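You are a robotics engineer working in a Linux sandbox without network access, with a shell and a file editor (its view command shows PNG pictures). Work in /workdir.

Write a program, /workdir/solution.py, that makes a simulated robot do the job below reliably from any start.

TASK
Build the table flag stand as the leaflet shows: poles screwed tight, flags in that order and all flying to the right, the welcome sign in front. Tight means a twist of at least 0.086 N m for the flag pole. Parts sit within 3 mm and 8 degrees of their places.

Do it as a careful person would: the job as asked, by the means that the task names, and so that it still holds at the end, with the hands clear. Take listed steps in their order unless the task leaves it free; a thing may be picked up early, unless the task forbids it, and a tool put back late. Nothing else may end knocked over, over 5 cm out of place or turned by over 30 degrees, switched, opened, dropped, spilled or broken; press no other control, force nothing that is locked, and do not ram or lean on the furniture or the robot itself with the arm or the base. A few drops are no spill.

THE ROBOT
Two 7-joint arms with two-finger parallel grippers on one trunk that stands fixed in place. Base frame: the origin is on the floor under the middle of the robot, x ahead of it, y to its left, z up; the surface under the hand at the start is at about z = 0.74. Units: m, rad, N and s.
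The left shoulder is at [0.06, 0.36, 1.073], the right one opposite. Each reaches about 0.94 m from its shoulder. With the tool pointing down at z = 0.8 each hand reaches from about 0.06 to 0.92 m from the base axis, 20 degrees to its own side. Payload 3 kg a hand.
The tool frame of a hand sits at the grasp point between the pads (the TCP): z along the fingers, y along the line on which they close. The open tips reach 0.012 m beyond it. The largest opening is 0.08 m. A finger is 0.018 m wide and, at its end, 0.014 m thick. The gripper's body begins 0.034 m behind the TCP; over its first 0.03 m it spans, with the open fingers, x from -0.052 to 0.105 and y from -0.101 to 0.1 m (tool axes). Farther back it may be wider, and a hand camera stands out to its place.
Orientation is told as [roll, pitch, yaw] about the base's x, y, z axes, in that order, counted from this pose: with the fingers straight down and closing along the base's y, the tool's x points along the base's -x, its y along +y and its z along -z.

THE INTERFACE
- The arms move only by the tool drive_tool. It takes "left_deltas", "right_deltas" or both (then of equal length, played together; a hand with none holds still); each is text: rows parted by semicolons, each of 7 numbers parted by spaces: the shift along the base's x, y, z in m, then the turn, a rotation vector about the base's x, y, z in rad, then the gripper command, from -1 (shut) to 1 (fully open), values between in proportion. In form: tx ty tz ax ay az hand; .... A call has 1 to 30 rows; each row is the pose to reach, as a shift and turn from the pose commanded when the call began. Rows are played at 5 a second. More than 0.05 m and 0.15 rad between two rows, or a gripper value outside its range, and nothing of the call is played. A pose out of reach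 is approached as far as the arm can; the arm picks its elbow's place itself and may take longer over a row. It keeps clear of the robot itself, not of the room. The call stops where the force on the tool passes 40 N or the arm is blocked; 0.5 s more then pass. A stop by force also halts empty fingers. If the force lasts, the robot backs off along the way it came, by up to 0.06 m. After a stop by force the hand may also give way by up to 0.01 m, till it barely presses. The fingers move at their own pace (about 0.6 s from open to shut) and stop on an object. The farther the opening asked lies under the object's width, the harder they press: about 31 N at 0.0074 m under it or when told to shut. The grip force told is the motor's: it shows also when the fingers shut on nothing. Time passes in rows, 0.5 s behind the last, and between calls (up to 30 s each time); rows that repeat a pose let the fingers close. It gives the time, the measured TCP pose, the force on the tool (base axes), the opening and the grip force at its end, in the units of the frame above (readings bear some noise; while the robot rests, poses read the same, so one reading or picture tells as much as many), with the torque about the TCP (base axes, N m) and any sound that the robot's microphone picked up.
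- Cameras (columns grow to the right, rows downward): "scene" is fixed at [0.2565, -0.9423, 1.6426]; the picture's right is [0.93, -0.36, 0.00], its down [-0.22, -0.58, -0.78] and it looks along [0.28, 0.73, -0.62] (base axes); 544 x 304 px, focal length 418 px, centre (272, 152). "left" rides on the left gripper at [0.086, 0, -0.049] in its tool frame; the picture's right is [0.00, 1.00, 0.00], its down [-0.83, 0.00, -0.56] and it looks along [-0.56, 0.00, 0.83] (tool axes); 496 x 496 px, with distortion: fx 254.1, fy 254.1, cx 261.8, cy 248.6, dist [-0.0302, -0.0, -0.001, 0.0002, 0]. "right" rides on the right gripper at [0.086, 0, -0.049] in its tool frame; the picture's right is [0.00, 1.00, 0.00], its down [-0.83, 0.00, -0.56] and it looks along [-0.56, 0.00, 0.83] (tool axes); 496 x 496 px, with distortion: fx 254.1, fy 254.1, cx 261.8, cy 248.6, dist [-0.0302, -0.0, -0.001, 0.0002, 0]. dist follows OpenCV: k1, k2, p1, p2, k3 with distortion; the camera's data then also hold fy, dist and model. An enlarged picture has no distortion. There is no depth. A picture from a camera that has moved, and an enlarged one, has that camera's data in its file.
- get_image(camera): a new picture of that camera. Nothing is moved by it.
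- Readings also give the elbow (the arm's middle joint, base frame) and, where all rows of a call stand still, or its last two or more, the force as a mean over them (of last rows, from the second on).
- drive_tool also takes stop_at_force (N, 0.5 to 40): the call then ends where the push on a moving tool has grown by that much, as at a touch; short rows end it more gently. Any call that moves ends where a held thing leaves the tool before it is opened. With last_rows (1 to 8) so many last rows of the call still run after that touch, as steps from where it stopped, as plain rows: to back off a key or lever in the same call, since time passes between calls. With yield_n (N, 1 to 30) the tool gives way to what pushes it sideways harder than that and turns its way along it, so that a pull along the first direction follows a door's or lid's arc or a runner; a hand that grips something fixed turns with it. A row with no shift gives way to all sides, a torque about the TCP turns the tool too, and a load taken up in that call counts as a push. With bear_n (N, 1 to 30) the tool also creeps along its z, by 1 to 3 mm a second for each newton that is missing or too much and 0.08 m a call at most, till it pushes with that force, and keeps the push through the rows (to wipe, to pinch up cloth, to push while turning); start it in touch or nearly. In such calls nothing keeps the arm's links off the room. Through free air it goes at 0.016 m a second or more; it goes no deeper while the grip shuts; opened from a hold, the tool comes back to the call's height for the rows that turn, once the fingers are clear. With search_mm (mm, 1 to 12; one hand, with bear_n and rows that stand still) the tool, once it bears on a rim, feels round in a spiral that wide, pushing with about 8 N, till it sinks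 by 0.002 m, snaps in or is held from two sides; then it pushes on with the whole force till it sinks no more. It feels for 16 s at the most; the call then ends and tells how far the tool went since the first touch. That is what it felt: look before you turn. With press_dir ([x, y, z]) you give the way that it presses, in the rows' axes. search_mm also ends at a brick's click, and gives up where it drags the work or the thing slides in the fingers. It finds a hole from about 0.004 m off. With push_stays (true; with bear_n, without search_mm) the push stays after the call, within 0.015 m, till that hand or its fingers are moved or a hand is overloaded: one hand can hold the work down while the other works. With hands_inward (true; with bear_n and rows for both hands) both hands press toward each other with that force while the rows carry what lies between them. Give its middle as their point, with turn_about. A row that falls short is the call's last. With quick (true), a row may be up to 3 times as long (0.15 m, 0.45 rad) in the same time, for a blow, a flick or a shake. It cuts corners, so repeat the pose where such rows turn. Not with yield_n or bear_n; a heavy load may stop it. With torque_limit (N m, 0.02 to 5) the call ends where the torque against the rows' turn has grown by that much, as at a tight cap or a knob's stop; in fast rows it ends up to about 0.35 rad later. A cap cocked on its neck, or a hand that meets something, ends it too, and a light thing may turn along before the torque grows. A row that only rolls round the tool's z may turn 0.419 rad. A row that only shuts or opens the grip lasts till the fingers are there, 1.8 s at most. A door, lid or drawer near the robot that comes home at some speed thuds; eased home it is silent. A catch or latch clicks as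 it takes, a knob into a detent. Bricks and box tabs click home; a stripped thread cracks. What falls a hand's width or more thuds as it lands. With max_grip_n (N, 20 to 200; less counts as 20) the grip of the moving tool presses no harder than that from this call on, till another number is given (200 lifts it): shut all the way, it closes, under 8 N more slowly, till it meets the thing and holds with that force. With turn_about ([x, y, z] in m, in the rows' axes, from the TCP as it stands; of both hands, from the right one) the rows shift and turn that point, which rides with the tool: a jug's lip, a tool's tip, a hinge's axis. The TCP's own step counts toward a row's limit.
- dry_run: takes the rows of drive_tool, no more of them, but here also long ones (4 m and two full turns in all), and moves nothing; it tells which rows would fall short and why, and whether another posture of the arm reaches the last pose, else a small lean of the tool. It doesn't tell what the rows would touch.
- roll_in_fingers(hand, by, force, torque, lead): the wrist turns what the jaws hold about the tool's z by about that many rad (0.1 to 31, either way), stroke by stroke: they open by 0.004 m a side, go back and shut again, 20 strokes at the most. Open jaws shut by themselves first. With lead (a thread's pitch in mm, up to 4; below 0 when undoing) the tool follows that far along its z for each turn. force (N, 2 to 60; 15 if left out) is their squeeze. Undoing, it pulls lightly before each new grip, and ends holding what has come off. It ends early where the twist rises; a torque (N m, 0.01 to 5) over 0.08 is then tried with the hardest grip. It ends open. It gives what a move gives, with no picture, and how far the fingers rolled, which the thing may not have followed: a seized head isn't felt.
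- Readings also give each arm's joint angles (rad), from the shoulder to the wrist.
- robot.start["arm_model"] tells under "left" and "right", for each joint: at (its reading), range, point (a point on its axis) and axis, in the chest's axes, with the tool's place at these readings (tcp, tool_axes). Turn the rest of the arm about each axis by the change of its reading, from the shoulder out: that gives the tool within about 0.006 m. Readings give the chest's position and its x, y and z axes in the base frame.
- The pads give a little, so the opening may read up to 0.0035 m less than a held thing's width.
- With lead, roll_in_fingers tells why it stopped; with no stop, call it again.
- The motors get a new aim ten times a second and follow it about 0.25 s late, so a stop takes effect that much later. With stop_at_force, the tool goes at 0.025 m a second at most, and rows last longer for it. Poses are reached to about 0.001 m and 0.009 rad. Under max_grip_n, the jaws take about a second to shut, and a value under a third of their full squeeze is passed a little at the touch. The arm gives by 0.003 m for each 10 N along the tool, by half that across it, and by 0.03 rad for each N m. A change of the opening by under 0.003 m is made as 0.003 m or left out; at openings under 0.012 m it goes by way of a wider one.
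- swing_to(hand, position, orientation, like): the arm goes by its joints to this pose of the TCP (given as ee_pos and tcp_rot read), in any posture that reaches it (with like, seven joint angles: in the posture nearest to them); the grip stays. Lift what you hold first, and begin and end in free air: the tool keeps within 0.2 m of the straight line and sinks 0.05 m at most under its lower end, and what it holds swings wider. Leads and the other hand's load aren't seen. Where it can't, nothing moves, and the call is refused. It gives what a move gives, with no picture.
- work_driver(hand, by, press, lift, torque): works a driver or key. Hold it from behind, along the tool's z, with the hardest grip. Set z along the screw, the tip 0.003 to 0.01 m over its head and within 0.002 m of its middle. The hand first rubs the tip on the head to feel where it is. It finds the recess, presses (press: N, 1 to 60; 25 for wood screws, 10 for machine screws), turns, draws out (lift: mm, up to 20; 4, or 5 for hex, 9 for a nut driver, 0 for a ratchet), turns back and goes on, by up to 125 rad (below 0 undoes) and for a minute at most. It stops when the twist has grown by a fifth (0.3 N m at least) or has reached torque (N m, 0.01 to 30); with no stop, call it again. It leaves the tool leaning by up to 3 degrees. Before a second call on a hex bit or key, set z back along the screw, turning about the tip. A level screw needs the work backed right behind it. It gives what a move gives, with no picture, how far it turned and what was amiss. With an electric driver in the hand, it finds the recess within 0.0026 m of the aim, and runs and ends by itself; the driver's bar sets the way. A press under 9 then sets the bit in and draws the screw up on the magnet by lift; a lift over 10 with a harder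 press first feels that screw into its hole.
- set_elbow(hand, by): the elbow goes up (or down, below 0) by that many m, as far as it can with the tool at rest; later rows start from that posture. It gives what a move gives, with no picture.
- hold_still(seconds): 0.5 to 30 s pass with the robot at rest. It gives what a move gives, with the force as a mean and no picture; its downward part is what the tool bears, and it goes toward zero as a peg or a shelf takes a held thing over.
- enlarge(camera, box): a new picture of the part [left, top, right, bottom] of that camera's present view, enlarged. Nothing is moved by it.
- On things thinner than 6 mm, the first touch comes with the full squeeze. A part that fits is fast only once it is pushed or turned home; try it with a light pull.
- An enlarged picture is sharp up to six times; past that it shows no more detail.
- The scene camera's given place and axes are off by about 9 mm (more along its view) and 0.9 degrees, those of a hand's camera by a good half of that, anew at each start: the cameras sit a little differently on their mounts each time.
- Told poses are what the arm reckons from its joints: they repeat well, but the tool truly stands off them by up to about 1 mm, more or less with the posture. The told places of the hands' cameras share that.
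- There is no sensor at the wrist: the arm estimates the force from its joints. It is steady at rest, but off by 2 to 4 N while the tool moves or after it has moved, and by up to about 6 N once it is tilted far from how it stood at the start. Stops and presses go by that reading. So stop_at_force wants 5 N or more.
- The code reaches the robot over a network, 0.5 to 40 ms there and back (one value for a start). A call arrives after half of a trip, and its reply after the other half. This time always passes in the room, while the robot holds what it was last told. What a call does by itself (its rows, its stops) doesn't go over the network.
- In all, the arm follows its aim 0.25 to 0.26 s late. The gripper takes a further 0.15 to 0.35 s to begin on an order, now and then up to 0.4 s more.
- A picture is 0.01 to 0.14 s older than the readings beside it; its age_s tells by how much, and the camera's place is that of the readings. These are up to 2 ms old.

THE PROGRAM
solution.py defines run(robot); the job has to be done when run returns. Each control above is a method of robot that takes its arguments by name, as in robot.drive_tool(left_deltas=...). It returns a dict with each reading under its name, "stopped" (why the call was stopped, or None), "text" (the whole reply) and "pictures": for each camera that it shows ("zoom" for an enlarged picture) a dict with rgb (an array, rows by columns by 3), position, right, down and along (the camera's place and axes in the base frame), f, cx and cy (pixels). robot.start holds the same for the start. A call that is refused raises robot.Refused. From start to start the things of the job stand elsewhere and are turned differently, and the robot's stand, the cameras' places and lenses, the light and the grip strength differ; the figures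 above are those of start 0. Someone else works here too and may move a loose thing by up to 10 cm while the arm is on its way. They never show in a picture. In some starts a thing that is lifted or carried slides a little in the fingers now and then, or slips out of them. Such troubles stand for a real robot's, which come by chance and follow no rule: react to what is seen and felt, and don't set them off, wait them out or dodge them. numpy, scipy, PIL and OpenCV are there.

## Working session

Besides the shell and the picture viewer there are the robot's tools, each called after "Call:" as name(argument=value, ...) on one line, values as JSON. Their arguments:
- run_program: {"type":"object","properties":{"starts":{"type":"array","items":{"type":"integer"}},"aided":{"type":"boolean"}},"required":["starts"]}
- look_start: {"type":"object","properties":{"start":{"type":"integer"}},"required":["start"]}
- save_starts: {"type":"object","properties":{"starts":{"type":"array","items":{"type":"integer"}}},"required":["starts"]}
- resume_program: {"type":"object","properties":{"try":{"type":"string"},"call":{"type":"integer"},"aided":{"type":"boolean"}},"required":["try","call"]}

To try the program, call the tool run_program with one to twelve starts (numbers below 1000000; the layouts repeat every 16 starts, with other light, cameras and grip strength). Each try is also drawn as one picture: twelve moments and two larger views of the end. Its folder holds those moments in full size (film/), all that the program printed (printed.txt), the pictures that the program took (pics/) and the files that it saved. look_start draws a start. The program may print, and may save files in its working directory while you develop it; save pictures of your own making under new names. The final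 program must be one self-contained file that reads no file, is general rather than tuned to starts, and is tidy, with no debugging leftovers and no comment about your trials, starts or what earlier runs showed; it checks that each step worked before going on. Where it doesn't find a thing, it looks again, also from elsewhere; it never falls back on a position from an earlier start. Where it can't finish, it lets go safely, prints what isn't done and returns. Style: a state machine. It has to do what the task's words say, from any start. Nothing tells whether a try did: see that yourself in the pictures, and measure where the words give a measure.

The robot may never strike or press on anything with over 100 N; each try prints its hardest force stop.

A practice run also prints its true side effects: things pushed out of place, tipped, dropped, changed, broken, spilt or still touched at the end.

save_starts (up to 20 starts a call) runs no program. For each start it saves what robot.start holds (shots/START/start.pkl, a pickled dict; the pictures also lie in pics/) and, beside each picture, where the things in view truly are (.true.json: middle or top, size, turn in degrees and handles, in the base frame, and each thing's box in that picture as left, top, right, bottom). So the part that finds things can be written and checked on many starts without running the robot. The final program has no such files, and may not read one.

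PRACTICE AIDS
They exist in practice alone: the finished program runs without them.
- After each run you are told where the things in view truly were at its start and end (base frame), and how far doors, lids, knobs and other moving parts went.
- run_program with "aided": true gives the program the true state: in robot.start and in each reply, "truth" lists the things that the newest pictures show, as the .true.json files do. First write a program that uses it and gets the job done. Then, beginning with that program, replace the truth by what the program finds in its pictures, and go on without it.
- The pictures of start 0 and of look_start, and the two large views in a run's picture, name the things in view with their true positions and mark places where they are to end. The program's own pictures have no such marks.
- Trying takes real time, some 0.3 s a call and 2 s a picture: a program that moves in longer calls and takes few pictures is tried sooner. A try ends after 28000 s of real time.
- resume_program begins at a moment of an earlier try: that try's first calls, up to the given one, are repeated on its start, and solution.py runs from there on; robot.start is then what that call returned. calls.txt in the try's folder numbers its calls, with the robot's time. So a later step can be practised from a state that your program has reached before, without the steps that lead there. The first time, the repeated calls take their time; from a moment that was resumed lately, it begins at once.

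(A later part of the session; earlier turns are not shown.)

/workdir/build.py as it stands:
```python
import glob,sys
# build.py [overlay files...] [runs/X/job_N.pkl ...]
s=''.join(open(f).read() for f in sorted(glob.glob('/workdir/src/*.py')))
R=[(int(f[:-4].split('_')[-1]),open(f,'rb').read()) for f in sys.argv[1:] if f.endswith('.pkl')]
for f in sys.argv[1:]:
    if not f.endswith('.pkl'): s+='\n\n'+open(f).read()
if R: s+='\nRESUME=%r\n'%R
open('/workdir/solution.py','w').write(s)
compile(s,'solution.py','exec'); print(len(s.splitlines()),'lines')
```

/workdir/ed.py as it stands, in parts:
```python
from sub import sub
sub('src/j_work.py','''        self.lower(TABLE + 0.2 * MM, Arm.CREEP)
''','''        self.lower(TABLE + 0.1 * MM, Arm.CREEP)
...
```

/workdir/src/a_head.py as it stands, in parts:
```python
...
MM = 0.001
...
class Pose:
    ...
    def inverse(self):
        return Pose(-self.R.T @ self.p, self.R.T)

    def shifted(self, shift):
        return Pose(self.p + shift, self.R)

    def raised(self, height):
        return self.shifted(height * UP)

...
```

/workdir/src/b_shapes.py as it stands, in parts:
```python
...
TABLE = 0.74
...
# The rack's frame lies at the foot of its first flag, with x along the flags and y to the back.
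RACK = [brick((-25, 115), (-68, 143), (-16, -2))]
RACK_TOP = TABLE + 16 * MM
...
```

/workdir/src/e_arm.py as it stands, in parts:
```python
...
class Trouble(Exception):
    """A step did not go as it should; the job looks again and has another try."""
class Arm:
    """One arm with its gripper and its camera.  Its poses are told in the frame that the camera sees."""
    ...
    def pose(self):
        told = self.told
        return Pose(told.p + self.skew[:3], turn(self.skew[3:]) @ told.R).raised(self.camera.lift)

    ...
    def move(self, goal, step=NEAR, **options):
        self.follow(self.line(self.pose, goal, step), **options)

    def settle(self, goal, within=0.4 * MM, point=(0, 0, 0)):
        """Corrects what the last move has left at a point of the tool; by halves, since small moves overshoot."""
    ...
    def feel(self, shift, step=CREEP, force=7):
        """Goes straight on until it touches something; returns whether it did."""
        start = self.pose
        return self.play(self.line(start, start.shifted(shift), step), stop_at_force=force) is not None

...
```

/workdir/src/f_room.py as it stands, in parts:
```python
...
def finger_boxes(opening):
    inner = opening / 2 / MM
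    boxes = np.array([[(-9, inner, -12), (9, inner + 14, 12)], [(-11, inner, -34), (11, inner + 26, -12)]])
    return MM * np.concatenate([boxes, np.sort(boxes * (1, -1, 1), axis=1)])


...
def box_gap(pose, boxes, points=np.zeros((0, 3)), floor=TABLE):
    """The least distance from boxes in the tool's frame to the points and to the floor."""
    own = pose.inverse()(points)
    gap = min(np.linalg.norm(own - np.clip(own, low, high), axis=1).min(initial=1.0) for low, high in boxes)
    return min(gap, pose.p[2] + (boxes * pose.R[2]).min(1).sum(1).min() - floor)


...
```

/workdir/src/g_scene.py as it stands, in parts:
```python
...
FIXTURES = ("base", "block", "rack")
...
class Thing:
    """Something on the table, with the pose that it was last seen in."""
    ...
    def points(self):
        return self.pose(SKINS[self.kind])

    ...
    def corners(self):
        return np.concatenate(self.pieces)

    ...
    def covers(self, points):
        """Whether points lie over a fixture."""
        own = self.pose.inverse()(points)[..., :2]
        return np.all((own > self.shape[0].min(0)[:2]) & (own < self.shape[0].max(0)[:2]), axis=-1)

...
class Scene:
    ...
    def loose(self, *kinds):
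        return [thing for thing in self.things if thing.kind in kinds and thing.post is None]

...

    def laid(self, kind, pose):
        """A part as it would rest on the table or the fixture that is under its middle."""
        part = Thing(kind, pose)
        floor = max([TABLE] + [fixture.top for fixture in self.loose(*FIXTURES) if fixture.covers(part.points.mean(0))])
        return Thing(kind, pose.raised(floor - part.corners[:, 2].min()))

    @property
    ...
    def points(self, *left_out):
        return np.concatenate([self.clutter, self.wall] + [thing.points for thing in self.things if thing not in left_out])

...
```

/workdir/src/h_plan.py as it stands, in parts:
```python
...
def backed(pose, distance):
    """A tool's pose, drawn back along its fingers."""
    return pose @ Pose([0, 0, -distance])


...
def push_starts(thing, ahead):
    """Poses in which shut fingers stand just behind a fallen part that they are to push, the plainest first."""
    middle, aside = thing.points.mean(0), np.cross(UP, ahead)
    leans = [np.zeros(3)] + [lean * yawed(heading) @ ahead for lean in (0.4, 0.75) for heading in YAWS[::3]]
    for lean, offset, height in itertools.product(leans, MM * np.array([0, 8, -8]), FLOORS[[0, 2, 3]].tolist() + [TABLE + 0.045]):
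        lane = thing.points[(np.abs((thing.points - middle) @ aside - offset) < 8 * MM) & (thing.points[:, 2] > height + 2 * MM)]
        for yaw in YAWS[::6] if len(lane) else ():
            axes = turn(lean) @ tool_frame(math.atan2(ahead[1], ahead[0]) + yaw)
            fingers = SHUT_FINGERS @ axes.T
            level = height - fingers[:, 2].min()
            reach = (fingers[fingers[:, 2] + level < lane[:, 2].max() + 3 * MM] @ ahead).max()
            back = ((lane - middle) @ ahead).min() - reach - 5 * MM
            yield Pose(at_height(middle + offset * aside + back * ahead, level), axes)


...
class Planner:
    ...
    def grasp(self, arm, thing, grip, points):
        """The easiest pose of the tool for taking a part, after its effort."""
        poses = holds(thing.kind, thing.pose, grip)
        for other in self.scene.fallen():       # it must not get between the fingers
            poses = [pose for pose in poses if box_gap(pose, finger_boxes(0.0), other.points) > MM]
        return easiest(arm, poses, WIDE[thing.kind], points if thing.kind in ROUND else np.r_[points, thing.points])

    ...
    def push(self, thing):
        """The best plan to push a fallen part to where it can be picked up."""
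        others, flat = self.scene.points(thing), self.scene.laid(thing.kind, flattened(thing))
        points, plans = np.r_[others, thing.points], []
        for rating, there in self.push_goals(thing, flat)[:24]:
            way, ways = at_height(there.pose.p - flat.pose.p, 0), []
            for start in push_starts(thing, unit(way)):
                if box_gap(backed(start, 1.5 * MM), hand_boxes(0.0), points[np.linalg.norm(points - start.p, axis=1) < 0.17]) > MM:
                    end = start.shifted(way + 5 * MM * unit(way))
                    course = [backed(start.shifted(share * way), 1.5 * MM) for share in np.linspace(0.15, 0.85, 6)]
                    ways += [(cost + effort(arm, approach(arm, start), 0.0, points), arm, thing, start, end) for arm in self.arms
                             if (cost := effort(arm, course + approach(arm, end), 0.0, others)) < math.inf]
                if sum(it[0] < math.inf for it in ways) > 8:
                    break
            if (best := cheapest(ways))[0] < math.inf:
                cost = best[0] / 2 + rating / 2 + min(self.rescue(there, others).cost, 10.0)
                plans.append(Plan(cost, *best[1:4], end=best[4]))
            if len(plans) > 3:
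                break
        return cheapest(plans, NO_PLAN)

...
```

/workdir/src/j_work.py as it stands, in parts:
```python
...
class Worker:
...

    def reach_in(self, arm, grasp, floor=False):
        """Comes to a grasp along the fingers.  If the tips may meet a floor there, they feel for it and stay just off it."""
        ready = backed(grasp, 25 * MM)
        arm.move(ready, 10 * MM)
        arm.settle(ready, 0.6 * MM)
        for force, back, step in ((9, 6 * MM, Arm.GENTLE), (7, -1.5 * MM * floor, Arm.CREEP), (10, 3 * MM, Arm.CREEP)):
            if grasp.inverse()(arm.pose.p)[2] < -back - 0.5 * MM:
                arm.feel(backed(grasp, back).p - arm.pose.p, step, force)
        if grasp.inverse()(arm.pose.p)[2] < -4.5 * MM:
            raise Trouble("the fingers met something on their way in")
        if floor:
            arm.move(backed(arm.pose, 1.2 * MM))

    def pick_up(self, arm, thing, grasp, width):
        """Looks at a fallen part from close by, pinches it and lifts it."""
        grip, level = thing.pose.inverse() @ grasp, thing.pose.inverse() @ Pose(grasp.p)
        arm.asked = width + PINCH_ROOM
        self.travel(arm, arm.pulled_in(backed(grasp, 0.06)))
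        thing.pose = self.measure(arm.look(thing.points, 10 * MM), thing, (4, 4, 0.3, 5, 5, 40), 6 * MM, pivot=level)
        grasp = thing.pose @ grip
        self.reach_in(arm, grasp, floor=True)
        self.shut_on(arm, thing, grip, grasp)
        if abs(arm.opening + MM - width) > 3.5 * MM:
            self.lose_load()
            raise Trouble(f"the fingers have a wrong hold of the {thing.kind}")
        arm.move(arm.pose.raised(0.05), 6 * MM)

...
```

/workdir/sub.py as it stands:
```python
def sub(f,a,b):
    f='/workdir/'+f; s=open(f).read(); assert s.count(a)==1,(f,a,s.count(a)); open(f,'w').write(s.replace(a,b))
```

Call:
resume_program(try="040_start1", call=132)

```text
start 1: the program ran to its end; ended at 534 s after 188 calls; force stops 0; side effects: none; picture: runs/041_start1/film.png
truly, at the start (base frame, m): weighted flag base middle [0.615, 0.15, 0.764], turned -90.0 degrees; rosette middle [0.753, 0.022, 0.744], turned 142.0 degrees; table flag middle [0.842, -0.154, 0.784], turned -89.0 degrees; ball finial middle [0.802, 0.086, 0.755], turned 179.0 degrees; rosette middle [0.815, 0.216, 0.744], turned -113.0 degrees; table flag middle [0.802, -0.155, 0.784], turned -89.0 degrees; ball finial middle [0.547, -0.095, 0.755], turned -16.0 degrees; rosette middle [0.747, 0.233, 0.744], turned 34.0 degrees; table flag middle [0.762, -0.155, 0.784], turned -89.0 degrees; ball finial middle [0.498, 0.045, 0.755], turned -53.0 degrees; rosette middle [0.715, 0.095, 0.744], turned -42.0 degrees; table flag middle [0.722, -0.155, 0.784], turned -89.0 degrees; ball finial middle [0.5, -0.074, 0.755], turned -2.0 degrees; welcome sign middle [0.677, -0.161, 0.764], turned -89.0 degrees; flag pole middle [0.74, 0.482, 0.839], turned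 89.0 degrees; flag pole middle [0.81, 0.48, 0.839], turned 89.0 degrees
truly, at the end (base frame, m): weighted flag base middle [0.615, 0.15, 0.764], turned -90.0 degrees; rosette middle [0.753, 0.022, 0.744], turned 142.0 degrees; table flag middle [0.842, -0.154, 0.784], turned -89.0 degrees; ball finial middle [0.802, 0.086, 0.755], turned 179.0 degrees; rosette middle [0.815, 0.216, 0.744], turned -113.0 degrees; table flag middle [0.802, -0.155, 0.784], turned -89.0 degrees; ball finial middle [0.547, -0.095, 0.755], turned -16.0 degrees; rosette middle [0.747, 0.233, 0.744], turned 34.0 degrees; table flag middle [0.762, -0.155, 0.784], turned -89.0 degrees; ball finial middle [0.498, 0.045, 0.755], turned -53.0 degrees; rosette middle [0.715, 0.095, 0.744], turned -42.0 degrees; table flag middle [0.722, -0.155, 0.784], turned -89.0 degrees; ball finial middle [0.5, -0.074, 0.755], turned -2.0 degrees; welcome sign middle [0.407, -0.003, 0.758], turned -135.0 degrees; flag pole middle [0.74, 0.482, 0.839], turned 89.0 degrees; flag pole middle [0.81, 0.48, 0.839], turned 89.0 degrees
                                                                                                                                                                                                                                                                                                                                                                                                                                                                                                                                                                                                                                                                                                                                                                                                                                                                                                                                                                                                                                                                                                                                                                                                                                                                                                                                      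                                                                                                                                                                                                                                                                                                                                                                                                                                                                                                                                                                                                                                                                                                                                                                                                                                                                                                                                                                                                                                                                                                                                   
SUM 320 0 w393 132 PUSH; 183 PUSH; 233 PICK_UP; 242!PICK_UP sign: the fingers missed the sign; 283 PICK_UP; 293 HAND_OVER
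```

Call:
resume_program(try="040_start5", call=131)

```text
start 5: the program ran to its end; ended at 241 s after 20 calls; force stops 0; side effects: none; picture: runs/042_start5/film.png
truly, at the start (base frame, m): weighted flag base middle [0.529, 0.207, 0.764], turned -99.0 degrees; rosette middle [0.651, 0.321, 0.744], turned 83.0 degrees; table flag middle [0.815, 0.03, 0.784], turned -81.0 degrees; ball finial middle [0.518, -0.094, 0.755], turned 101.0 degrees; rosette middle [0.755, 0.259, 0.744], turned 58.0 degrees; table flag middle [0.775, 0.024, 0.784], turned -81.0 degrees; ball finial middle [0.686, 0.149, 0.755], turned 94.0 degrees; rosette middle [0.756, 0.173, 0.744], turned 23.0 degrees; table flag middle [0.736, 0.019, 0.784], turned -81.0 degrees; ball finial middle [0.506, -0.045, 0.755], turned 150.0 degrees; rosette middle [0.816, -0.134, 0.744], turned 175.0 degrees; table flag middle [0.696, 0.013, 0.784], turned -81.0 degrees; ball finial middle [0.736, -0.141, 0.755], turned 37.0 degrees; welcome sign middle [0.653, 0.001, 0.764], turned -81.0 degrees; flag pole middle [0.643, 0.546, 0.839], turned 81.0 degrees; flag pole middle [0.712, 0.534, 0.839], turned 81.0 degrees
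truly, at the end (base frame, m): weighted flag base middle [0.529, 0.207, 0.764], turned -99.0 degrees; rosette middle [0.651, 0.321, 0.744], turned 83.0 degrees; table flag middle [0.815, 0.031, 0.784], turned -82.0 degrees; ball finial middle [0.518, -0.094, 0.755], turned 101.0 degrees; rosette middle [0.755, 0.259, 0.744], turned 58.0 degrees; table flag middle [0.775, 0.025, 0.784], turned -82.0 degrees; ball finial middle [0.686, 0.149, 0.755], turned 94.0 degrees; rosette middle [0.756, 0.173, 0.744], turned 23.0 degrees; table flag middle [0.736, 0.019, 0.784], turned -81.0 degrees; ball finial middle [0.506, -0.045, 0.755], turned 150.0 degrees; rosette middle [0.816, -0.134, 0.744], turned 175.0 degrees; table flag middle [0.412, -0.071, 0.768], turned -90.0 degrees; ball finial middle [0.736, -0.141, 0.755], turned 37.0 degrees; welcome sign middle [0.652, 0.001, 0.764], turned -82.0 degrees; flag pole middle [0.643, 0.546, 0.839], turned 81.0 degrees; flag pole middle [0.712, 0.534, 0.839], turned 81.0 degrees
                                                                                                                                                                                                                                                                                                                                                                                                                                                                                                                                                                                                                                                                                                                                                                                                                                                                                                                                                                                                                                                                                                                                                                                                                                                                                                                                                                                                                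                                                                                                                                                                                                                                                                                                                                                                                                                                                                                                                                                                                                                                                                                                                                                                                                                                                                                                                                                                                                                                                                                                                                                         
SUM 151 0 w60 131 PICK_UP
```

```bash
cd /workdir && cat > lg.sh <<'EOF'
#!/bin/bash
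# lg.sh run from to [width]
awk -v a=$2 -v b=$3 '/^(==|!!) [0-9]+/{n=$2} n>=a&&n<=b' runs/$1/printed.txt | grep -v '^ *$' | grep -v "^SUM\|^== .* \(RECOVER\|CHOOSE\|SURVEY\|SEARCH\)" | sed -e "s/{'stop_at_force': \([0-9]*\)}/sf\1/; s/ T\[[^]]*\]//; s/stopped in row \([0-9]*\) ([a-z]* hand): the/stop\1/; s/{'stops so far[^}]*}//" | cut -c1-${4:-170}
EOF
chmod +x lg.sh; ./lg.sh 041_start1 0 999; ls runs/041_start1/ | head -50 | tr '\n' ' '
```

```text
resume 132
== 132 PUSH t202 w7 sign None right 2.1 [-39.48   1.82 -15.23] tilt 23  [-0.07 -0.07  0.  ]
  #138 drive r n5 sf9 p[668.3, -116.0, 777.6] F[0.4, -0.4, 2.9] op0.0 g16  
  #139 drive r n8 sf7 p[669.4, -118.1, 770.9] F[0.8, -0.6, 2.2] op0.0 g16  
  #141 drive r n22 sf9 p[608.4, -179.8, 771.9] F[1.1, -0.1, 2.7] op0.0 g16  
  #142 drive r n2 sf9 p[602.9, -185.4, 771.6] F[2.2, 0.3, 1.8] op0.0 g16  
  fit_183_0 q1.00 d[-3.03  0.05  1.22] r[-25.   8. -57.]
  fit_183_1 q1.00 d[-0.01 -0.01  0.  ] r[-1.  0. -0.]
  locate 183 sign [ 0.59 -0.22  0.74] (array([ 0.66, -0.16,  0.74]), 89)
   B sign  None [0.635, -0.164, 0.742] -81 lean 89 
== 183 PUSH t282 w91 sign None right 3.5 [-76.6   15.31  30.81] tilt 23  [ 0.   -0.15  0.  ]
  #188 drive r n5 sf9 p[624.3, -88.3, 764.3] F[-0.4, -0.4, 2.1] op0.0 g16  
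  #189 drive r n8 sf7 p[626.7, -86.0, 758.2] F[0.0, -0.5, 1.6] op0.0 g16  
  #191 drive r n22 sf9 p[627.5, -173.6, 758.9] F[-0.6, 1.5, 1.5] op0.0 g16  
  #192 drive r n17 sf9 p[628.3, -241.3, 759.2] F[1.3, 1.3, 3.4] op0.0 g16  
  fit_233_2 q1.00 d[1.6  1.44 1.36] r[121.   3.   1.]
  fit_233_3 q0.99 d[0.   0.04 0.  ] r[2. 0. 0.]
  locate 233 sign [ 0.65 -0.31  0.74] (array([ 0.67, -0.3 ,  0.74]), 87)
   B sign  None [0.645, -0.305, 0.743] 103 lean 87 
== 233 PICK_UP t371 w170 sign None right 2.5 [ -0.  -10.5  18. ] tilt 3 w36 
  fit_236_4 q0.96 d[ 0.44  0.12 -0.3 ] r[-1. -0.  2.]
  #239 drive r n5 sf9 p[651.5, -307.4, 760.2] F[0.2, -1.7, 0.9] op46.2 g0  
  #240 drive r n8 sf7 p[650.5, -307.5, 753.8] F[-1.3, -1.0, 4.6] op45.9 g0  
!! 242 PICK_UP: the fingers missed the sign ['pick_up', 'shut_on']
   text: ["right joints allow a turn about the tool's z of: [4.363, -2.618]"] [[-0.668, -0.541, -0.005, 2.477, -0.003, 1.208, -0.67], [0.042, 0.677, 0.044, 1.983, -0.068,
  fit_283_5 q1.00 d[0.6  1.35 0.88] r[63. -0. 10.]
  fit_283_6 q1.00 d[0.01 0.08 0.  ] r[ 4. -0. -0.]
  locate 283 sign [ 0.64 -0.31  0.74] (array([ 0.65, -0.31,  0.74]), 88)
   B sign  None [0.631, -0.308, 0.742] 103 lean 88 
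== 283 PICK_UP t442 w249 sign None right 2.6 [ -0.  -10.5  18. ] tilt 2 w36 
  fit_286_7 q0.98 d[-0.26  0.12 -0.07] r[-1. -1. -2.]
  #289 drive r n5 sf9 p[635.8, -308.8, 760.3] F[-0.7, -1.3, 2.6] op45.6 g0  
  #290 drive r n8 sf7 p[635.2, -308.7, 753.3] F[-0.8, -1.7, 2.7] op45.6 g0  
== 293 HAND_OVER t463 w269
  #302 drive l n5 sf9 p[437.1, 10.9, 914.3] F[-0.1, 0.3, 2.7] op13.9 g0  
  #303 drive l n7 sf7 p[438.6, 8.7, 908.0] F[0.4, 0.6, 2.3] op13.9 g0  
  #306 drive r n9 sf12 p[476.1, -41.1, 888.9] F[-1.6, 3.9, 0.8] op45.0 g0  
== 307 PUT_DOWN t506 w345
  #314 drive l n8 sf8 p[381.6, -28.3, 784.7] F[-0.1, 0.6, 1.5] op2.5 g22  
  #315 drive l n6 sf8 p[381.9, -28.2, 779.2] F[1.4, 0.3, 1.0] op2.5 g22  
calls.txt film film.png fit_183_0.jpg fit_183_0.pkl fit_183_1.jpg fit_183_1.pkl fit_233_2.jpg fit_233_2.pkl fit_233_3.jpg fit_233_3.pkl fit_236_4.jpg fit_236_4.pkl fit_283_5.jpg fit_283_5.pkl fit_283_6.jpg fit_283_6.pkl fit_286_7.jpg fit_286_7.pkl job_132.pkl job_143.pkl job_183.pkl job_193.pkl job_233.pkl job_242.pkl job_243.pkl job_283.pkl job_293.pkl job_307.pkl loc_183.pkl loc_233.pkl loc_283.pkl pics printed.txt solution.py survey_171.pkl survey_221.pkl survey_271.pkl 
```

```bash
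cd /workdir && cat > e1.py <<'EOF'
from sub import sub
p='src/j_work.py'
s=open(p).read()
a=s.index('    def reach_in('); b=s.index('    def pick_up(')
s=s[:a]+'''    def reach_in(self, arm, grasp):
        """Comes to a grasp along the fingers.  If their tips are near a floor there, they feel for it and stay just off it."""
        ready, gap = backed(grasp, 25 * MM), box_gap(grasp, finger_boxes(arm.asked), floor=self.scene.floor(grasp.p))
        beyond = max(gap, 0) + 2.5 * MM if gap < 3 * MM else 0.0
        arm.move(ready, 10 * MM)
        arm.settle(ready, 0.6 * MM)
        for force, back, step in ((9, 6 * MM, Arm.GENTLE), (7, -beyond, Arm.CREEP), (10, 1.5 * MM, Arm.CREEP)):
            if grasp.inverse()(arm.pose.p)[2] < -back - 0.5 * MM:
                arm.feel(backed(grasp, back).p - arm.pose.p, step, force)
        deepest = arm.pose
        if grasp.inverse()(deepest.p)[2] < -4.5 * MM:
            raise Trouble("the fingers met something on their way in")
        for _ in range(6 if beyond else 0):
            if arm.pose.p[2] < deepest.p[2] + 0.3 * MM:
                arm.move(arm.pose.raised(0.6 * MM))

'''+s[b:]
s=s.replace(', floor=True)',')')
open(p,'w').write(s)
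sub('src/g_scene.py','''    def laid(self, kind, pose):
        """A part as it would rest on the table or the fixture that is under its middle."""
        part = Thing(kind, pose)
        floor = max([TABLE] + [fixture.top for fixture in self.loose(*FIXTURES) if fixture.covers(part.points.mean(0))])
        return Thing(kind, pose.raised(floor - part.corners[:, 2].min()))
''','''    def floor(self, point):
        """The height of the table or the fixture that is under a point."""
        return max([TABLE] + [fixture.top for fixture in self.loose(*FIXTURES) if fixture.covers(point)])

    def laid(self, kind, pose):
        """A part as it would rest on what is under its middle."""
        part = Thing(kind, pose)
        return Thing(kind, pose.raised(self.floor(part.points.mean(0)) - part.corners[:, 2].min()))
''')
sub('src/b_shapes.py','(-16, -2))]','(-16, 0))]')
sub('src/h_plan.py','FLOORS[[0, 2, 3]].tolist() + [TABLE + 0.045])','TABLE + MM * np.array([1, 17.5, 31.5, 45]))')
sub('src/h_plan.py','> height + 2 * MM)]','> height + MM)]')
sub('src/h_plan.py','course = [backed(start.shifted(share * way), 1.5 * MM) for','course = [start.shifted(share * way) for')
EOF
python e1.py; grep -n "RACK\b\|\"rack\"" src/*.py | cut -c1-170; python t40.py | cut -c1-150; python build.py o_log.py o_r.py o_y.py runs/040_start7/job_231.pkl runs/041_start1/job_233.pkl
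```

```text
src/b_shapes.py:50:RACK = [brick((-25, 115), (-68, 143), (-16, 0))]
src/b_shapes.py:53:SIGN_IN_RACK = MM * np.array([45.0, -45.0, -10.0])
src/g_scene.py:5:SHAPES = {"base": BASE, "block": BLOCK, "rack": RACK, "stud": STUD, "peg": PEG,
src/g_scene.py:7:FIXTURES = ("base", "block", "rack")
src/h_plan.py:247:        rack, peg = self.scene.find("rack"), self.scene.peg_under(thing)
src/k_job.py:274:        things = [Thing("base", base), Thing("block", block), Thing("rack", flags["green"])]
src/k_job.py:279:        self.scene.things = things + [Thing("sign", flags["green"] @ Pose(SIGN_IN_RACK))]
040_start1/job_132 sign  [ 0.64 -0.16  0.75] lean 57 cost inf 0.1s | push 2.2 6.9s right [ 667.23 -141.99  774.89] [-81.78 -48.34   0.  ] tilt 23
040_start5/job_131 flag green [0.72 0.01 0.79] lean 21 cost 2.2 0.5s right [86. -0. 48.] [-0.4   0.   -0.92] w1 tilt 32 True 
040_start5/job_236 pole  [0.7  0.53 0.78] lean 88 cost inf 0.7s | push 5.8 22.1s left [723.77 660.76 788.89] [-18.82 -93.12   0.  ] tilt 23
040_start7/job_231 finial  [0.53 0.   0.75] lean 85 cost inf 5.3s | push 3.5 13.6s right [546.95  32.94 758.11] [-19.16 -62.11   0.  ] tilt 23
0
flag yellow [ 0.84 -0.13  0.76] lean 89 cost inf 0.0s | push inf 4.6s
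sign  [ 0.69 -0.1   0.75] lean 57 cost inf 0.1s | push 3.4 5.2s right [726.71 -26.15 772.06] [-38.24 -86.96   0.  ] tilt 23
5
flag yellow [0.76 0.01 0.79] lean 43 cost inf 0.2s | push inf 2.3s
14
flag red [ 0.67 -0.14  0.79] lean 46 cost inf 0.2s | push 2.7 8.0s right [678.43 -56.44 797.  ] [  -8.25 -154.78    0.  ] tilt 0
2752 lines
```

Call:
resume_program(try="040_start7", call=231)

```text
start 7: the program ran to its end; ended at 591 s after 101 calls; force stops 0; side effects: none; picture: runs/043_start7/film.png
truly, at the start (base frame, m): weighted flag base middle [0.623, 0.214, 0.764], turned -89.0 degrees; rosette middle [0.572, 0.587, 0.744], turned -50.0 degrees; table flag middle [0.858, -0.062, 0.784], turned -88.0 degrees; ball finial middle [0.565, -0.147, 0.755], turned -61.0 degrees; rosette middle [0.718, 0.198, 0.744], turned -115.0 degrees; table flag middle [0.818, -0.064, 0.784], turned -88.0 degrees; ball finial middle [0.543, 0.006, 0.755], turned 44.0 degrees; rosette middle [0.813, 0.128, 0.744], turned 60.0 degrees; table flag middle [0.778, -0.065, 0.784], turned -88.0 degrees; ball finial middle [0.638, -0.05, 0.755], turned 146.0 degrees; rosette middle [0.494, 0.375, 0.744], turned 93.0 degrees; table flag middle [0.738, -0.067, 0.784], turned -88.0 degrees; ball finial middle [0.777, -0.205, 0.755], turned -171.0 degrees; welcome sign middle [0.693, -0.074, 0.764], turned -88.0 degrees; flag pole middle [0.655, 0.525, 0.839], turned 90.0 degrees; flag pole middle [0.725, 0.525, 0.839], turned 90.0 degrees
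truly, at the end (base frame, m): weighted flag base middle [0.623, 0.214, 0.764], turned -89.0 degrees; rosette middle [0.572, 0.587, 0.744], turned -50.0 degrees; table flag middle [0.858, -0.062, 0.784], turned -88.0 degrees; ball finial middle [0.565, -0.147, 0.755], turned -61.0 degrees; rosette middle [0.718, 0.198, 0.744], turned -115.0 degrees; table flag middle [0.818, -0.064, 0.784], turned -88.0 degrees; ball finial middle [0.471, -0.06, 0.755], turned -64.0 degrees; rosette middle [0.813, 0.128, 0.744], turned 60.0 degrees; table flag middle [0.778, -0.065, 0.784], turned -88.0 degrees; ball finial middle [0.638, -0.05, 0.755], turned 146.0 degrees; rosette middle [0.494, 0.375, 0.744], turned 93.0 degrees; table flag middle [0.738, -0.067, 0.784], turned -88.0 degrees; ball finial middle [0.777, -0.205, 0.755], turned -171.0 degrees; welcome sign middle [0.693, -0.074, 0.764], turned -88.0 degrees; flag pole middle [0.655, 0.525, 0.839], turned 90.0 degrees; flag pole middle [0.41, -0.001, 0.832], turned -155.0 degrees
                                                                                                                                                                                                                                                                                                                                                                                                                                                                                                                                                                                                                                                                                                                                                                                                                                                                                                                                                                                                                                                                                                                                                                                                                                                                                                                                                                                                       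                                                                                                                                                                                                                                                                                                                                                                                                                                                                                                                                                                                                                                                                                                                                                                                                                                                                                                                                                                                                                                                                                                                                        
SUM 332 0 w224 231 PUSH; 283 PICK_UP; 299 HAND_OVER
```

```bash
cd /workdir && python build.py o_log.py o_r.py
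```

```text
2723 lines
```

Call:
run_program(starts=[16,17,18,19,20,21,22,23,24,26,28,30])

```text
start 16: the program ran to its end; ended at 2679 s after 1279 calls; force stops 1, the hardest at 43 N; side effects: none; picture: runs/044_start16/film.png
truly, at the start (base frame, m): weighted flag base middle [0.588, 0.049, 0.764], turned -86.0 degrees; rosette middle [0.802, 0.139, 0.744], turned 99.0 degrees; table flag middle [0.893, -0.121, 0.784], turned -98.0 degrees; ball finial middle [0.62, -0.326, 0.755], turned 144.0 degrees; rosette middle [0.727, 0.231, 0.744], turned -109.0 degrees; table flag middle [0.853, -0.116, 0.784], turned -98.0 degrees; ball finial middle [0.691, 0.069, 0.755], turned 54.0 degrees; rosette middle [0.8, 0.243, 0.744], turned -117.0 degrees; table flag middle [0.814, -0.11, 0.784], turned -98.0 degrees; ball finial middle [0.795, 0.073, 0.755], turned -69.0 degrees; rosette middle [0.778, -0.284, 0.744], turned 23.0 degrees; table flag middle [0.774, -0.105, 0.784], turned -98.0 degrees; ball finial middle [0.704, -0.291, 0.755], turned 58.0 degrees; welcome sign middle [0.729, -0.104, 0.764], turned -98.0 degrees; flag pole middle [0.651, 0.404, 0.839], turned 76.0 degrees; flag pole middle [0.718, 0.386, 0.839], turned 76.0 degrees
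truly, at the end (base frame, m): weighted flag base middle [0.588, 0.05, 0.764], turned -87.0 degrees; rosette middle [0.598, 0.001, 0.774], turned 101.0 degrees; table flag middle [0.535, -0.036, 0.823], turned -103.0 degrees; ball finial middle [0.62, -0.326, 0.755], turned 144.0 degrees; rosette middle [0.592, 0.101, 0.774], turned -125.0 degrees; table flag middle [0.509, 0.085, 0.761], turned -32.0 degrees; ball finial middle [0.44, 0.09, 0.755], turned 144.0 degrees; rosette middle [0.587, 0.2, 0.774], turned -114.0 degrees; table flag middle [0.601, -0.039, 0.921], turned -86.0 degrees; ball finial middle [0.439, -0.091, 0.755], turned -143.0 degrees; rosette middle [0.604, -0.099, 0.774], turned 25.0 degrees; table flag middle [0.814, 0.023, 0.743], turned 1.0 degrees; welcome sign middle [0.438, 0.184, 0.758], turned -45.0 degrees; flag pole middle [0.605, -0.1, 0.871], turned 30.0 degrees; flag pole middle [0.587, 0.2, 0.871], turned 50.0 degrees; flag pole middle [0.599, 0.0, 0.871], turned 6.0 degrees
                                                                                                                                                                                                                                                                                                                                                                                                                                                                                                                                                                                                                                                                                                                                                                                                                                                                                                                                                                                                                                                                                                                                                                                                                                                                                                                                                                                                                         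                                                                                                                                                                                                        
SUM 1279 9 w3314 163!TAKE finial: a finial is not where it was expected; 204 PUSH; 255 PUSH; 312 PICK_UP; 326 HAND_OVER; 351!PUT_DOWN finial: slip; 647!FIT flag: slip; 754!SWING flag: a flag is not where it was expected; 831!PUT_DOWN flag: the right arm did not arrive (stopped in row 2 (ri; 837!PUT_DOWN flag: the right arm did not arrive (it fell short); 843!PUT_DOWN flag: the right arm did not arrive (it fell short); 851!PUT_DOWN flag: the right arm did not arrive (it fell short); 853 LAY_DOWN; 913!CHOOSE flag: no flag can be brought to its post; 965!CHOOSE None: no flag can be brought to its post; 1017!CHOOSE None: no flag can be brought to its post; 1069!CHOOSE None: no flag can be brought to its post; 1121!CHOOSE None: no flag can be brought to its post; 1173!CHOOSE None: no flag can be brought to its post; 1225!CHOOSE None: no flag can be brought to its post; 1277!CHOOSE None: no flag can be brought to its post

start 17: the program ran to its end; ended at 1612 s after 709 calls; force stops 0; side effects: none; picture: runs/044_start17/film.png
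truly, at the start (base frame, m): weighted flag base middle [0.615, 0.15, 0.764], turned -90.0 degrees; rosette middle [0.753, 0.022, 0.744], turned 142.0 degrees; table flag middle [0.842, -0.154, 0.784], turned -89.0 degrees; ball finial middle [0.802, 0.086, 0.755], turned 179.0 degrees; rosette middle [0.815, 0.216, 0.744], turned -113.0 degrees; table flag middle [0.802, -0.155, 0.784], turned -89.0 degrees; ball finial middle [0.547, -0.095, 0.755], turned -16.0 degrees; rosette middle [0.747, 0.233, 0.744], turned 34.0 degrees; table flag middle [0.762, -0.155, 0.784], turned -89.0 degrees; ball finial middle [0.498, 0.045, 0.755], turned -53.0 degrees; rosette middle [0.715, 0.095, 0.744], turned -42.0 degrees; table flag middle [0.722, -0.155, 0.784], turned -89.0 degrees; ball finial middle [0.5, -0.074, 0.755], turned -2.0 degrees; welcome sign middle [0.677, -0.161, 0.764], turned -89.0 degrees; flag pole middle [0.74, 0.482, 0.839], turned 89.0 degrees; flag pole middle [0.81, 0.48, 0.839], turned 89.0 degrees
truly, at the end (base frame, m): weighted flag base middle [0.615, 0.151, 0.764], turned -90.0 degrees; rosette middle [0.624, 0.001, 0.774], turned -128.0 degrees; table flag middle [0.624, 0.261, 0.921], turned -89.0 degrees; ball finial middle [0.624, 0.101, 0.967], turned -1.0 degrees; rosette middle [0.623, 0.301, 0.774], turned 171.0 degrees; table flag middle [0.623, 0.161, 0.921], turned -90.0 degrees; ball finial middle [0.623, 0.3, 0.967], turned -61.0 degrees; rosette middle [0.624, 0.201, 0.774], turned 141.0 degrees; table flag middle [0.623, 0.061, 0.922], turned -90.0 degrees; ball finial middle [0.624, 0.201, 0.967], turned -115.0 degrees; rosette middle [0.624, 0.101, 0.774], turned 93.0 degrees; table flag middle [0.624, -0.039,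 0.921], turned -90.0 degrees; ball finial middle [0.624, 0.001, 0.967], turned 88.0 degrees; welcome sign middle [0.586, 0.151, 0.778], turned -90.0 degrees; flag pole middle [0.624, 0.001, 0.871], turned 42.0 degrees; flag pole middle [0.623, 0.301, 0.871], turned 40.0 degrees
                                                                                                                                                                                                                                                                                                                                                                                                                                                                                                                                                                                                                                                                                                                                                                                                                                                                                                                                                                                                                                                                                                                                                                                                                                                                                                                                                                                                                                                                                                                                                                                                                                                                                                                                                                                                                                                                                                                                                                                                                                                                                                                                                                                                        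                                                                                                                                                                                                                                                       
SUM 709 17 w2036 524!CHECK finial: a finial is not where it was expected; 662 MEND; 662!MEND sign: no arm can take hold of the sign

start 18: the program ran to its end; ended at 1911 s after 895 calls; force stops 0; side effects: none; picture: runs/044_start18/film.png
truly, at the start (base frame, m): weighted flag base middle [0.565, 0.05, 0.764], turned -90.0 degrees; rosette middle [0.789, -0.08, 0.744], turned 72.0 degrees; table flag middle [0.676, -0.258, 0.784], turned -94.0 degrees; ball finial middle [0.648, -0.007, 0.755], turned 20.0 degrees; rosette middle [0.44, 0.037, 0.744], turned -108.0 degrees; table flag middle [0.636, -0.255, 0.784], turned -94.0 degrees; ball finial middle [0.756, 0.088, 0.755], turned 100.0 degrees; rosette middle [0.721, 0.026, 0.744], turned -145.0 degrees; table flag middle [0.596, -0.253, 0.784], turned -94.0 degrees; ball finial middle [0.444, -0.08, 0.755], turned 151.0 degrees; rosette middle [0.647, 0.135, 0.744], turned 76.0 degrees; table flag middle [0.557, -0.25, 0.784], turned -94.0 degrees; ball finial middle [0.745, -0.381, 0.755], turned -72.0 degrees; welcome sign middle [0.511, -0.252, 0.764], turned -94.0 degrees; flag pole middle [0.576, 0.372, 0.839], turned 95.0 degrees; flag pole middle [0.646, 0.378, 0.839], turned 95.0 degrees
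truly, at the end (base frame, m): weighted flag base middle [0.565, 0.051, 0.764], turned -90.0 degrees; rosette middle [0.573, -0.099, 0.774], turned -19.0 degrees; table flag middle [0.574, 0.161, 0.921], turned -89.0 degrees; ball finial middle [0.574, 0.201, 0.967], turned -41.0 degrees; rosette middle [0.573, 0.101, 0.774], turned -172.0 degrees; table flag middle [0.573, 0.061, 0.921], turned -90.0 degrees; ball finial middle [0.574, 0.101, 0.967], turned 132.0 degrees; rosette middle [0.574, 0.0, 0.774], turned -55.0 degrees; table flag middle [0.573, -0.039, 0.921], turned -90.0 degrees; ball finial middle [0.574, 0.0, 0.967], turned 76.0 degrees; rosette middle [0.574, 0.201, 0.774], turned 31.0 degrees; table flag middle [0.573, -0.139, 0.921], turned -90.0 degrees; welcome sign middle [0.536, 0.051, 0.778], turned -90.0 degrees; flag pole middle [0.573, -0.099, 0.871], turned 32.0 degrees; flag pole middle [0.573, 0.001, 0.871], turned 125.0 degrees; flag pole middle [0.573, 0.201, 0.871], turned 64.0 degrees
                                                                                                                                                                                                                                                                                                                                                                                                                                                                                                                                                                                                                                                                                                                                                                                                                                                                                                                                                                                                                                                                                                                                                                                                                                                                                                                                                                                                                   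                                                                                                                                                                                                                                                                                                                                                                                                                                                                                                                                                                                                                                                                                                                                                                                                                                                                                                               
SUM 895 17 w2363 558 MEND; 569!CHECK finial: a finial is not where it was expected; 651!CHECK finial: a finial is not where it was expected; 743 MEND; 752 MEND; 757!MEND flag: the fingers missed the flag; 790!CHECK flag: a flag is not where it was expected

start 19: the program ran to its end; ended at 1287 s after 789 calls; force stops 0; side effects: none; picture: runs/044_start19/film.png
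truly, at the start (base frame, m): weighted flag base middle [0.565, 0.05, 0.764], turned -90.0 degrees; rosette middle [0.479, -0.008, 0.744], turned -11.0 degrees; table flag middle [0.825, -0.208, 0.784], turned -92.0 degrees; ball finial middle [0.491, -0.394, 0.755], turned -67.0 degrees; rosette middle [0.456, 0.049, 0.744], turned -82.0 degrees; table flag middle [0.785, -0.206, 0.784], turned -92.0 degrees; ball finial middle [0.69, -0.054, 0.755], turned -81.0 degrees; rosette middle [0.719, 0.188, 0.744], turned 124.0 degrees; table flag middle [0.745, -0.205, 0.784], turned -92.0 degrees; ball finial middle [0.789, -0.349, 0.755], turned 88.0 degrees; rosette middle [0.736, -0.018, 0.744], turned -161.0 degrees; table flag middle [0.705, -0.203, 0.784], turned -92.0 degrees; ball finial middle [0.603, -0.361, 0.755], turned 157.0 degrees; welcome sign middle [0.66, -0.207, 0.764], turned -92.0 degrees; flag pole middle [0.729, 0.386, 0.839], turned 62.0 degrees; flag pole middle [0.791, 0.354, 0.839], turned 62.0 degrees
truly, at the end (base frame, m): weighted flag base middle [0.565, 0.05, 0.764], turned -90.0 degrees; rosette middle [0.479, -0.008, 0.744], turned -11.0 degrees; table flag middle [0.825, -0.208, 0.784], turned -92.0 degrees; ball finial middle [0.491, -0.394, 0.755], turned -67.0 degrees; rosette middle [0.456, 0.049, 0.744], turned -82.0 degrees; table flag middle [0.785, -0.206, 0.784], turned -92.0 degrees; ball finial middle [0.69, -0.054, 0.755], turned -81.0 degrees; rosette middle [0.719, 0.188, 0.744], turned 124.0 degrees; table flag middle [0.745, -0.205, 0.784], turned -92.0 degrees; ball finial middle [0.789, -0.349, 0.755], turned 88.0 degrees; rosette middle [0.736, -0.018, 0.744], turned -161.0 degrees; table flag middle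 [0.705, -0.203, 0.784], turned -92.0 degrees; ball finial middle [0.603, -0.361, 0.755], turned 157.0 degrees; welcome sign middle [0.66, -0.207, 0.764], turned -92.0 degrees; flag pole middle [0.729, 0.386, 0.839], turned 62.0 degrees; flag pole middle [0.791, 0.354, 0.839], turned 62.0 degrees
                                                                                                                                                                                                                                                                                                                                                                                                                                                                                                                                                                                                                                                                                                                                                                                                                                                                                                                                                                                                                                                                                                                                                                                                                                                                                                                                                                                                                                                                                                                                                                                                                                                                                           
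SUM 789 0 w1378 53!CALIBRATE None: the pictures of the left camera do not agree; 105!CALIBRATE None: the pictures of the left camera do not agree; 167!CALIBRATE None: the pictures of the left camera do not agree; 229!CALIBRATE None: the pictures of the left camera do not agree; 291!CALIBRATE None: the pictures of the left camera do not agree; 353!CALIBRATE None: the pictures of the left camera do not agree; 415!CALIBRATE None: the pictures of the left camera do not agree; 477!CALIBRATE None: the pictures of the left camera do not agree; 539!CALIBRATE None: the pictures of the left camera do not agree; 601!CALIBRATE None: the pictures of the left camera do not agree; 663!CALIBRATE None: the pictures of the left camera do not agree; 725!CALIBRATE None: the pictures of the left camera do not agree; 787!CALIBRATE None: the pictures of the left camera do not agree

start 20: the program ran to its end; ended at 1865 s after 803 calls; force stops 0; side effects: none; picture: runs/044_start20/film.png
truly, at the start (base frame, m): weighted flag base middle [0.508, 0.063, 0.764], turned -94.0 degrees; rosette middle [0.769, 0.059, 0.744], turned 90.0 degrees; table flag middle [0.82, -0.077, 0.784], turned -94.0 degrees; ball finial middle [0.637, -0.22, 0.755], turned -29.0 degrees; rosette middle [0.64, 0.571, 0.744], turned -47.0 degrees; table flag middle [0.78, -0.075, 0.784], turned -94.0 degrees; ball finial middle [0.582, -0.192, 0.755], turned 134.0 degrees; rosette middle [0.534, 0.409, 0.744], turned 35.0 degrees; table flag middle [0.74, -0.072, 0.784], turned -94.0 degrees; ball finial middle [0.731, -0.234, 0.755], turned 157.0 degrees; rosette middle [0.386, 0.277, 0.744], turned 59.0 degrees; table flag middle [0.7, -0.07, 0.784], turned -94.0 degrees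; ball finial middle [0.451, -0.266, 0.755], turned 25.0 degrees; welcome sign middle [0.655, -0.072, 0.764], turned -94.0 degrees; flag pole middle [0.659, 0.457, 0.839], turned 98.0 degrees; flag pole middle [0.729, 0.466, 0.839], turned 98.0 degrees
truly, at the end (base frame, m): weighted flag base middle [0.507, 0.063, 0.764], turned -94.0 degrees; rosette middle [0.506, -0.087, 0.774], turned 125.0 degrees; table flag middle [0.523, 0.173, 0.921], turned -93.0 degrees; ball finial middle [0.519, 0.112, 0.967], turned -108.0 degrees; rosette middle [0.525, 0.213, 0.774], turned 65.0 degrees; table flag middle [0.515, 0.073, 0.921], turned -95.0 degrees; ball finial middle [0.526, 0.212, 0.967], turned 41.0 degrees; rosette middle [0.518, 0.113, 0.774], turned -13.0 degrees; table flag middle [0.509, -0.027, 0.921], turned -95.0 degrees; ball finial middle [0.506, -0.087, 0.967], turned 159.0 degrees; rosette middle [0.512, 0.012, 0.774], turned 115.0 degrees; table flag middle [0.503, -0.126, 0.921], turned -93.0 degrees; ball finial middle [0.512, 0.013, 0.967], turned 14.0 degrees; welcome sign middle [0.478, 0.065, 0.778], turned -94.0 degrees; flag pole middle [0.505, -0.087, 0.871], turned 34.0 degrees; flag pole middle [0.512, 0.013, 0.871], turned 126.0 degrees
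                                                                                                                                                                                                                                                                                                                                                                                                                                                                                                                                                                                                                                                                                                                                                                                                                                                                                                                                                                                                                                                                                                                                                                                                                                                                                                                                                                                                                                                                                                                                                                                                                                                                                                                                                                                                                                                                                                                                                                                                                                                                                                                                                                                                                                                                                                                                                                                                                                                
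SUM 803 17 w2356 162!TAKE rosette: a rosette is not where it was expected; 501!FIT flag: the flag sticks on its post; 515 MEND; 656 MEND; 695 MEND

start 21: the program ran to its end; ended at 1644 s after 718 calls; force stops 0; side effects: none; picture: runs/044_start21/film.png
truly, at the start (base frame, m): weighted flag base middle [0.529, 0.207, 0.764], turned -99.0 degrees; rosette middle [0.652, 0.321, 0.744], turned 83.0 degrees; table flag middle [0.815, 0.03, 0.784], turned -81.0 degrees; ball finial middle [0.518, -0.094, 0.755], turned 101.0 degrees; rosette middle [0.755, 0.258, 0.744], turned 58.0 degrees; table flag middle [0.775, 0.024, 0.784], turned -81.0 degrees; ball finial middle [0.686, 0.149, 0.755], turned 94.0 degrees; rosette middle [0.756, 0.172, 0.744], turned 23.0 degrees; table flag middle [0.736, 0.018, 0.784], turned -81.0 degrees; ball finial middle [0.506, -0.045, 0.755], turned 150.0 degrees; rosette middle [0.816, -0.134, 0.744], turned 175.0 degrees; table flag middle [0.696, 0.012, 0.784], turned -81.0 degrees; ball finial middle [0.736, -0.141, 0.755], turned 37.0 degrees; welcome sign middle [0.653, 0.0, 0.764], turned -81.0 degrees; flag pole middle [0.643, 0.545, 0.839], turned 81.0 degrees; flag pole middle [0.712, 0.534, 0.839], turned 81.0 degrees
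truly, at the end (base frame, m): weighted flag base middle [0.528, 0.207, 0.764], turned -100.0 degrees; rosette middle [0.545, 0.255, 0.774], turned 89.0 degrees; ball finial middle [0.518, -0.094, 0.755], turned 101.0 degrees; rosette middle [0.511, 0.057, 0.774], turned 86.0 degrees; table flag middle [0.538, 0.216, 0.921], turned -99.0 degrees; ball finial middle [0.411, -0.031, 0.755], turned -176.0 degrees; rosette middle [0.528, 0.156, 0.774], turned -67.0 degrees; table flag middle [0.522, 0.117, 0.921], turned -98.0 degrees; ball finial middle [0.411, -0.12, 0.755], turned 105.0 degrees; rosette middle [0.562, 0.352, 0.774], turned 165.0 degrees; table flag middle [0.505, 0.019, 0.921], turned -98.0 degrees; ball finial middle [0.511, 0.058, 0.967], turned 5.0 degrees; welcome sign middle [0.653, 0.0, 0.764], turned -82.0 degrees; flag pole middle [0.51, 0.058, 0.871], turned 37.0 degrees; flag pole middle [0.562, 0.353, 0.871], turned 21.0 degrees; flag pole middle [0.528, 0.156, 0.871], turned -38.0 degrees
                                                                                                                                                                                                                                                                                                                                                                                                                                                                                                                                                                                                                                                                                                                                                                                                                                                                                                                                                                                                                                                                                                                                                                                                                                                                                                                                                                                                                    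                                                                                                                                                                                                                                                                                                                                                                                                                                                                                                                                                                                                                                                                                                                                                                                                                                                                                                                                                                              
SUM 718 12 w2109 84!TAKE rosette: a rosette is not where it was expected; 582 MEND; 593 MEND; 605 MEND; 616 MEND; 627 MEND; 638 MEND; 649 MEND; 660 MEND; 671 MEND; 682 MEND; 693 MEND; 705 MEND

start 22: the program ran to its end; ended at 2285 s after 1002 calls; force stops 0; side effects: none; picture: runs/044_start22/film.png
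truly, at the start (base frame, m): weighted flag base middle [0.615, 0.2, 0.764], turned -90.0 degrees; rosette middle [0.463, 0.219, 0.744], turned 61.0 degrees; table flag middle [0.86, -0.064, 0.784], turned -90.0 degrees; ball finial middle [0.442, 0.088, 0.755], turned 139.0 degrees; rosette middle [0.79, 0.227, 0.744], turned 175.0 degrees; table flag middle [0.82, -0.064, 0.784], turned -90.0 degrees; ball finial middle [0.397, -0.081, 0.755], turned 82.0 degrees; rosette middle [0.829, 0.37, 0.744], turned -90.0 degrees; table flag middle [0.78, -0.064, 0.784], turned -90.0 degrees; ball finial middle [0.697, -0.232, 0.755], turned -3.0 degrees; rosette middle [0.713, 0.257, 0.744], turned -68.0 degrees; table flag middle [0.74, -0.064, 0.784], turned -90.0 degrees; ball finial middle [0.559, -0.052, 0.755], turned -135.0 degrees; welcome sign middle [0.695, -0.07, 0.764], turned -90.0 degrees; flag pole middle [0.53, 0.584, 0.839], turned 80.0 degrees; flag pole middle [0.599, 0.572, 0.839], turned 80.0 degrees
truly, at the end (base frame, m): weighted flag base middle [0.613, 0.2, 0.764], turned -90.0 degrees; rosette middle [0.621, 0.15, 0.774], turned -25.0 degrees; table flag middle [0.623, 0.31, 0.921], turned -89.0 degrees; ball finial middle [0.622, 0.35, 0.967], turned 108.0 degrees; rosette middle [0.62, 0.049, 0.774], turned 159.0 degrees; table flag middle [0.622, 0.21, 0.921], turned -89.0 degrees; ball finial middle [0.621, 0.149, 0.967], turned 72.0 degrees; rosette middle [0.622, 0.35, 0.774], turned -114.0 degrees; table flag middle [0.622, 0.11, 0.921], turned -89.0 degrees; ball finial middle [0.621, 0.05, 0.967], turned 26.0 degrees; rosette middle [0.621, 0.25, 0.774], turned 52.0 degrees; table flag middle [0.622, 0.01, 0.921], turned -89.0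 degrees; ball finial middle [0.622, 0.25, 0.967], turned -90.0 degrees; welcome sign middle [0.584, 0.199, 0.778], turned -90.0 degrees; flag pole middle [0.621, 0.05, 0.871], turned 75.0 degrees; flag pole middle [0.622, 0.35, 0.871], turned 69.0 degrees
                                                                                                                                                                                                                                                                                                                                                                                                                                                                                                                                                                                                                                                                                                                                                                                                                                                                                                                                                                                                                                                                                                                                                                                                                                                                                                                                                                                                                                                                                                                                                                                                                                                                                                                                                                                                                                                                                                                                                                                                                                                                                                                                                                                                                               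                                                                                                      
SUM 1002 17 w2900 181!PUT_DOWN finial: slip; 255!TAKE pole: slip; 304!TAKE pole: the fingers missed the pole; 353!TAKE pole: the fingers missed the pole; 402!TAKE pole: the fingers missed the pole; 840!CHECK finial: a finial is not where it was expected

start 23: the program ran to its end; ended at 3117 s after 1722 calls; force stops 0; side effects: flag finial on the floor; picture: runs/044_start23/film.png
truly, at the start (base frame, m): weighted flag base middle [0.623, 0.214, 0.764], turned -89.0 degrees; rosette middle [0.572, 0.587, 0.744], turned -50.0 degrees; table flag middle [0.858, -0.062, 0.784], turned -88.0 degrees; ball finial middle [0.565, -0.147, 0.755], turned -61.0 degrees; rosette middle [0.718, 0.198, 0.744], turned -115.0 degrees; table flag middle [0.818, -0.064, 0.784], turned -88.0 degrees; ball finial middle [0.543, 0.006, 0.755], turned 44.0 degrees; rosette middle [0.813, 0.128, 0.744], turned 60.0 degrees; table flag middle [0.778, -0.065, 0.784], turned -88.0 degrees; ball finial middle [0.638, -0.05, 0.755], turned 146.0 degrees; rosette middle [0.494, 0.375, 0.744], turned 93.0 degrees; table flag middle [0.738, -0.067, 0.784], turned -88.0 degrees; ball finial middle [0.777, -0.205, 0.755], turned -171.0 degrees; welcome sign middle [0.693, -0.074, 0.764], turned -88.0 degrees; flag pole middle [0.655, 0.525, 0.839], turned 90.0 degrees; flag pole middle [0.725, 0.525, 0.839], turned 90.0 degrees
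truly, at the end (base frame, m): weighted flag base middle [0.623, 0.213, 0.764], turned -89.0 degrees; rosette middle [0.628, 0.363, 0.774], turned -95.0 degrees; table flag middle [0.858, -0.062, 0.784], turned -88.0 degrees; ball finial middle [0.565, -0.147, 0.755], turned -61.0 degrees; rosette middle [0.635, 0.062, 0.774], turned 22.0 degrees; table flag middle [0.631, 0.223, 0.921], turned -88.0 degrees; ball finial middle [0.543, 0.006, 0.755], turned 44.0 degrees; rosette middle [0.633, 0.163, 0.774], turned 56.0 degrees; table flag middle [0.635, 0.124, 0.921], turned -87.0 degrees; ball finial middle [0.627, 0.031, 0.008], turned 109.0 degrees; rosette middle [0.63, 0.263, 0.774], turned 63.0 degrees; table flag middle [0.637, 0.024, 0.921], turned -86.0 degrees; ball finial middle [0.777, -0.205, 0.755], turned -171.0 degrees; welcome sign middle [0.693, -0.074, 0.764], turned -88.0 degrees; flag pole middle [0.635, 0.063, 0.871], turned 41.0 degrees; flag pole middle [0.63, 0.263, 0.871], turned 10.0 degrees
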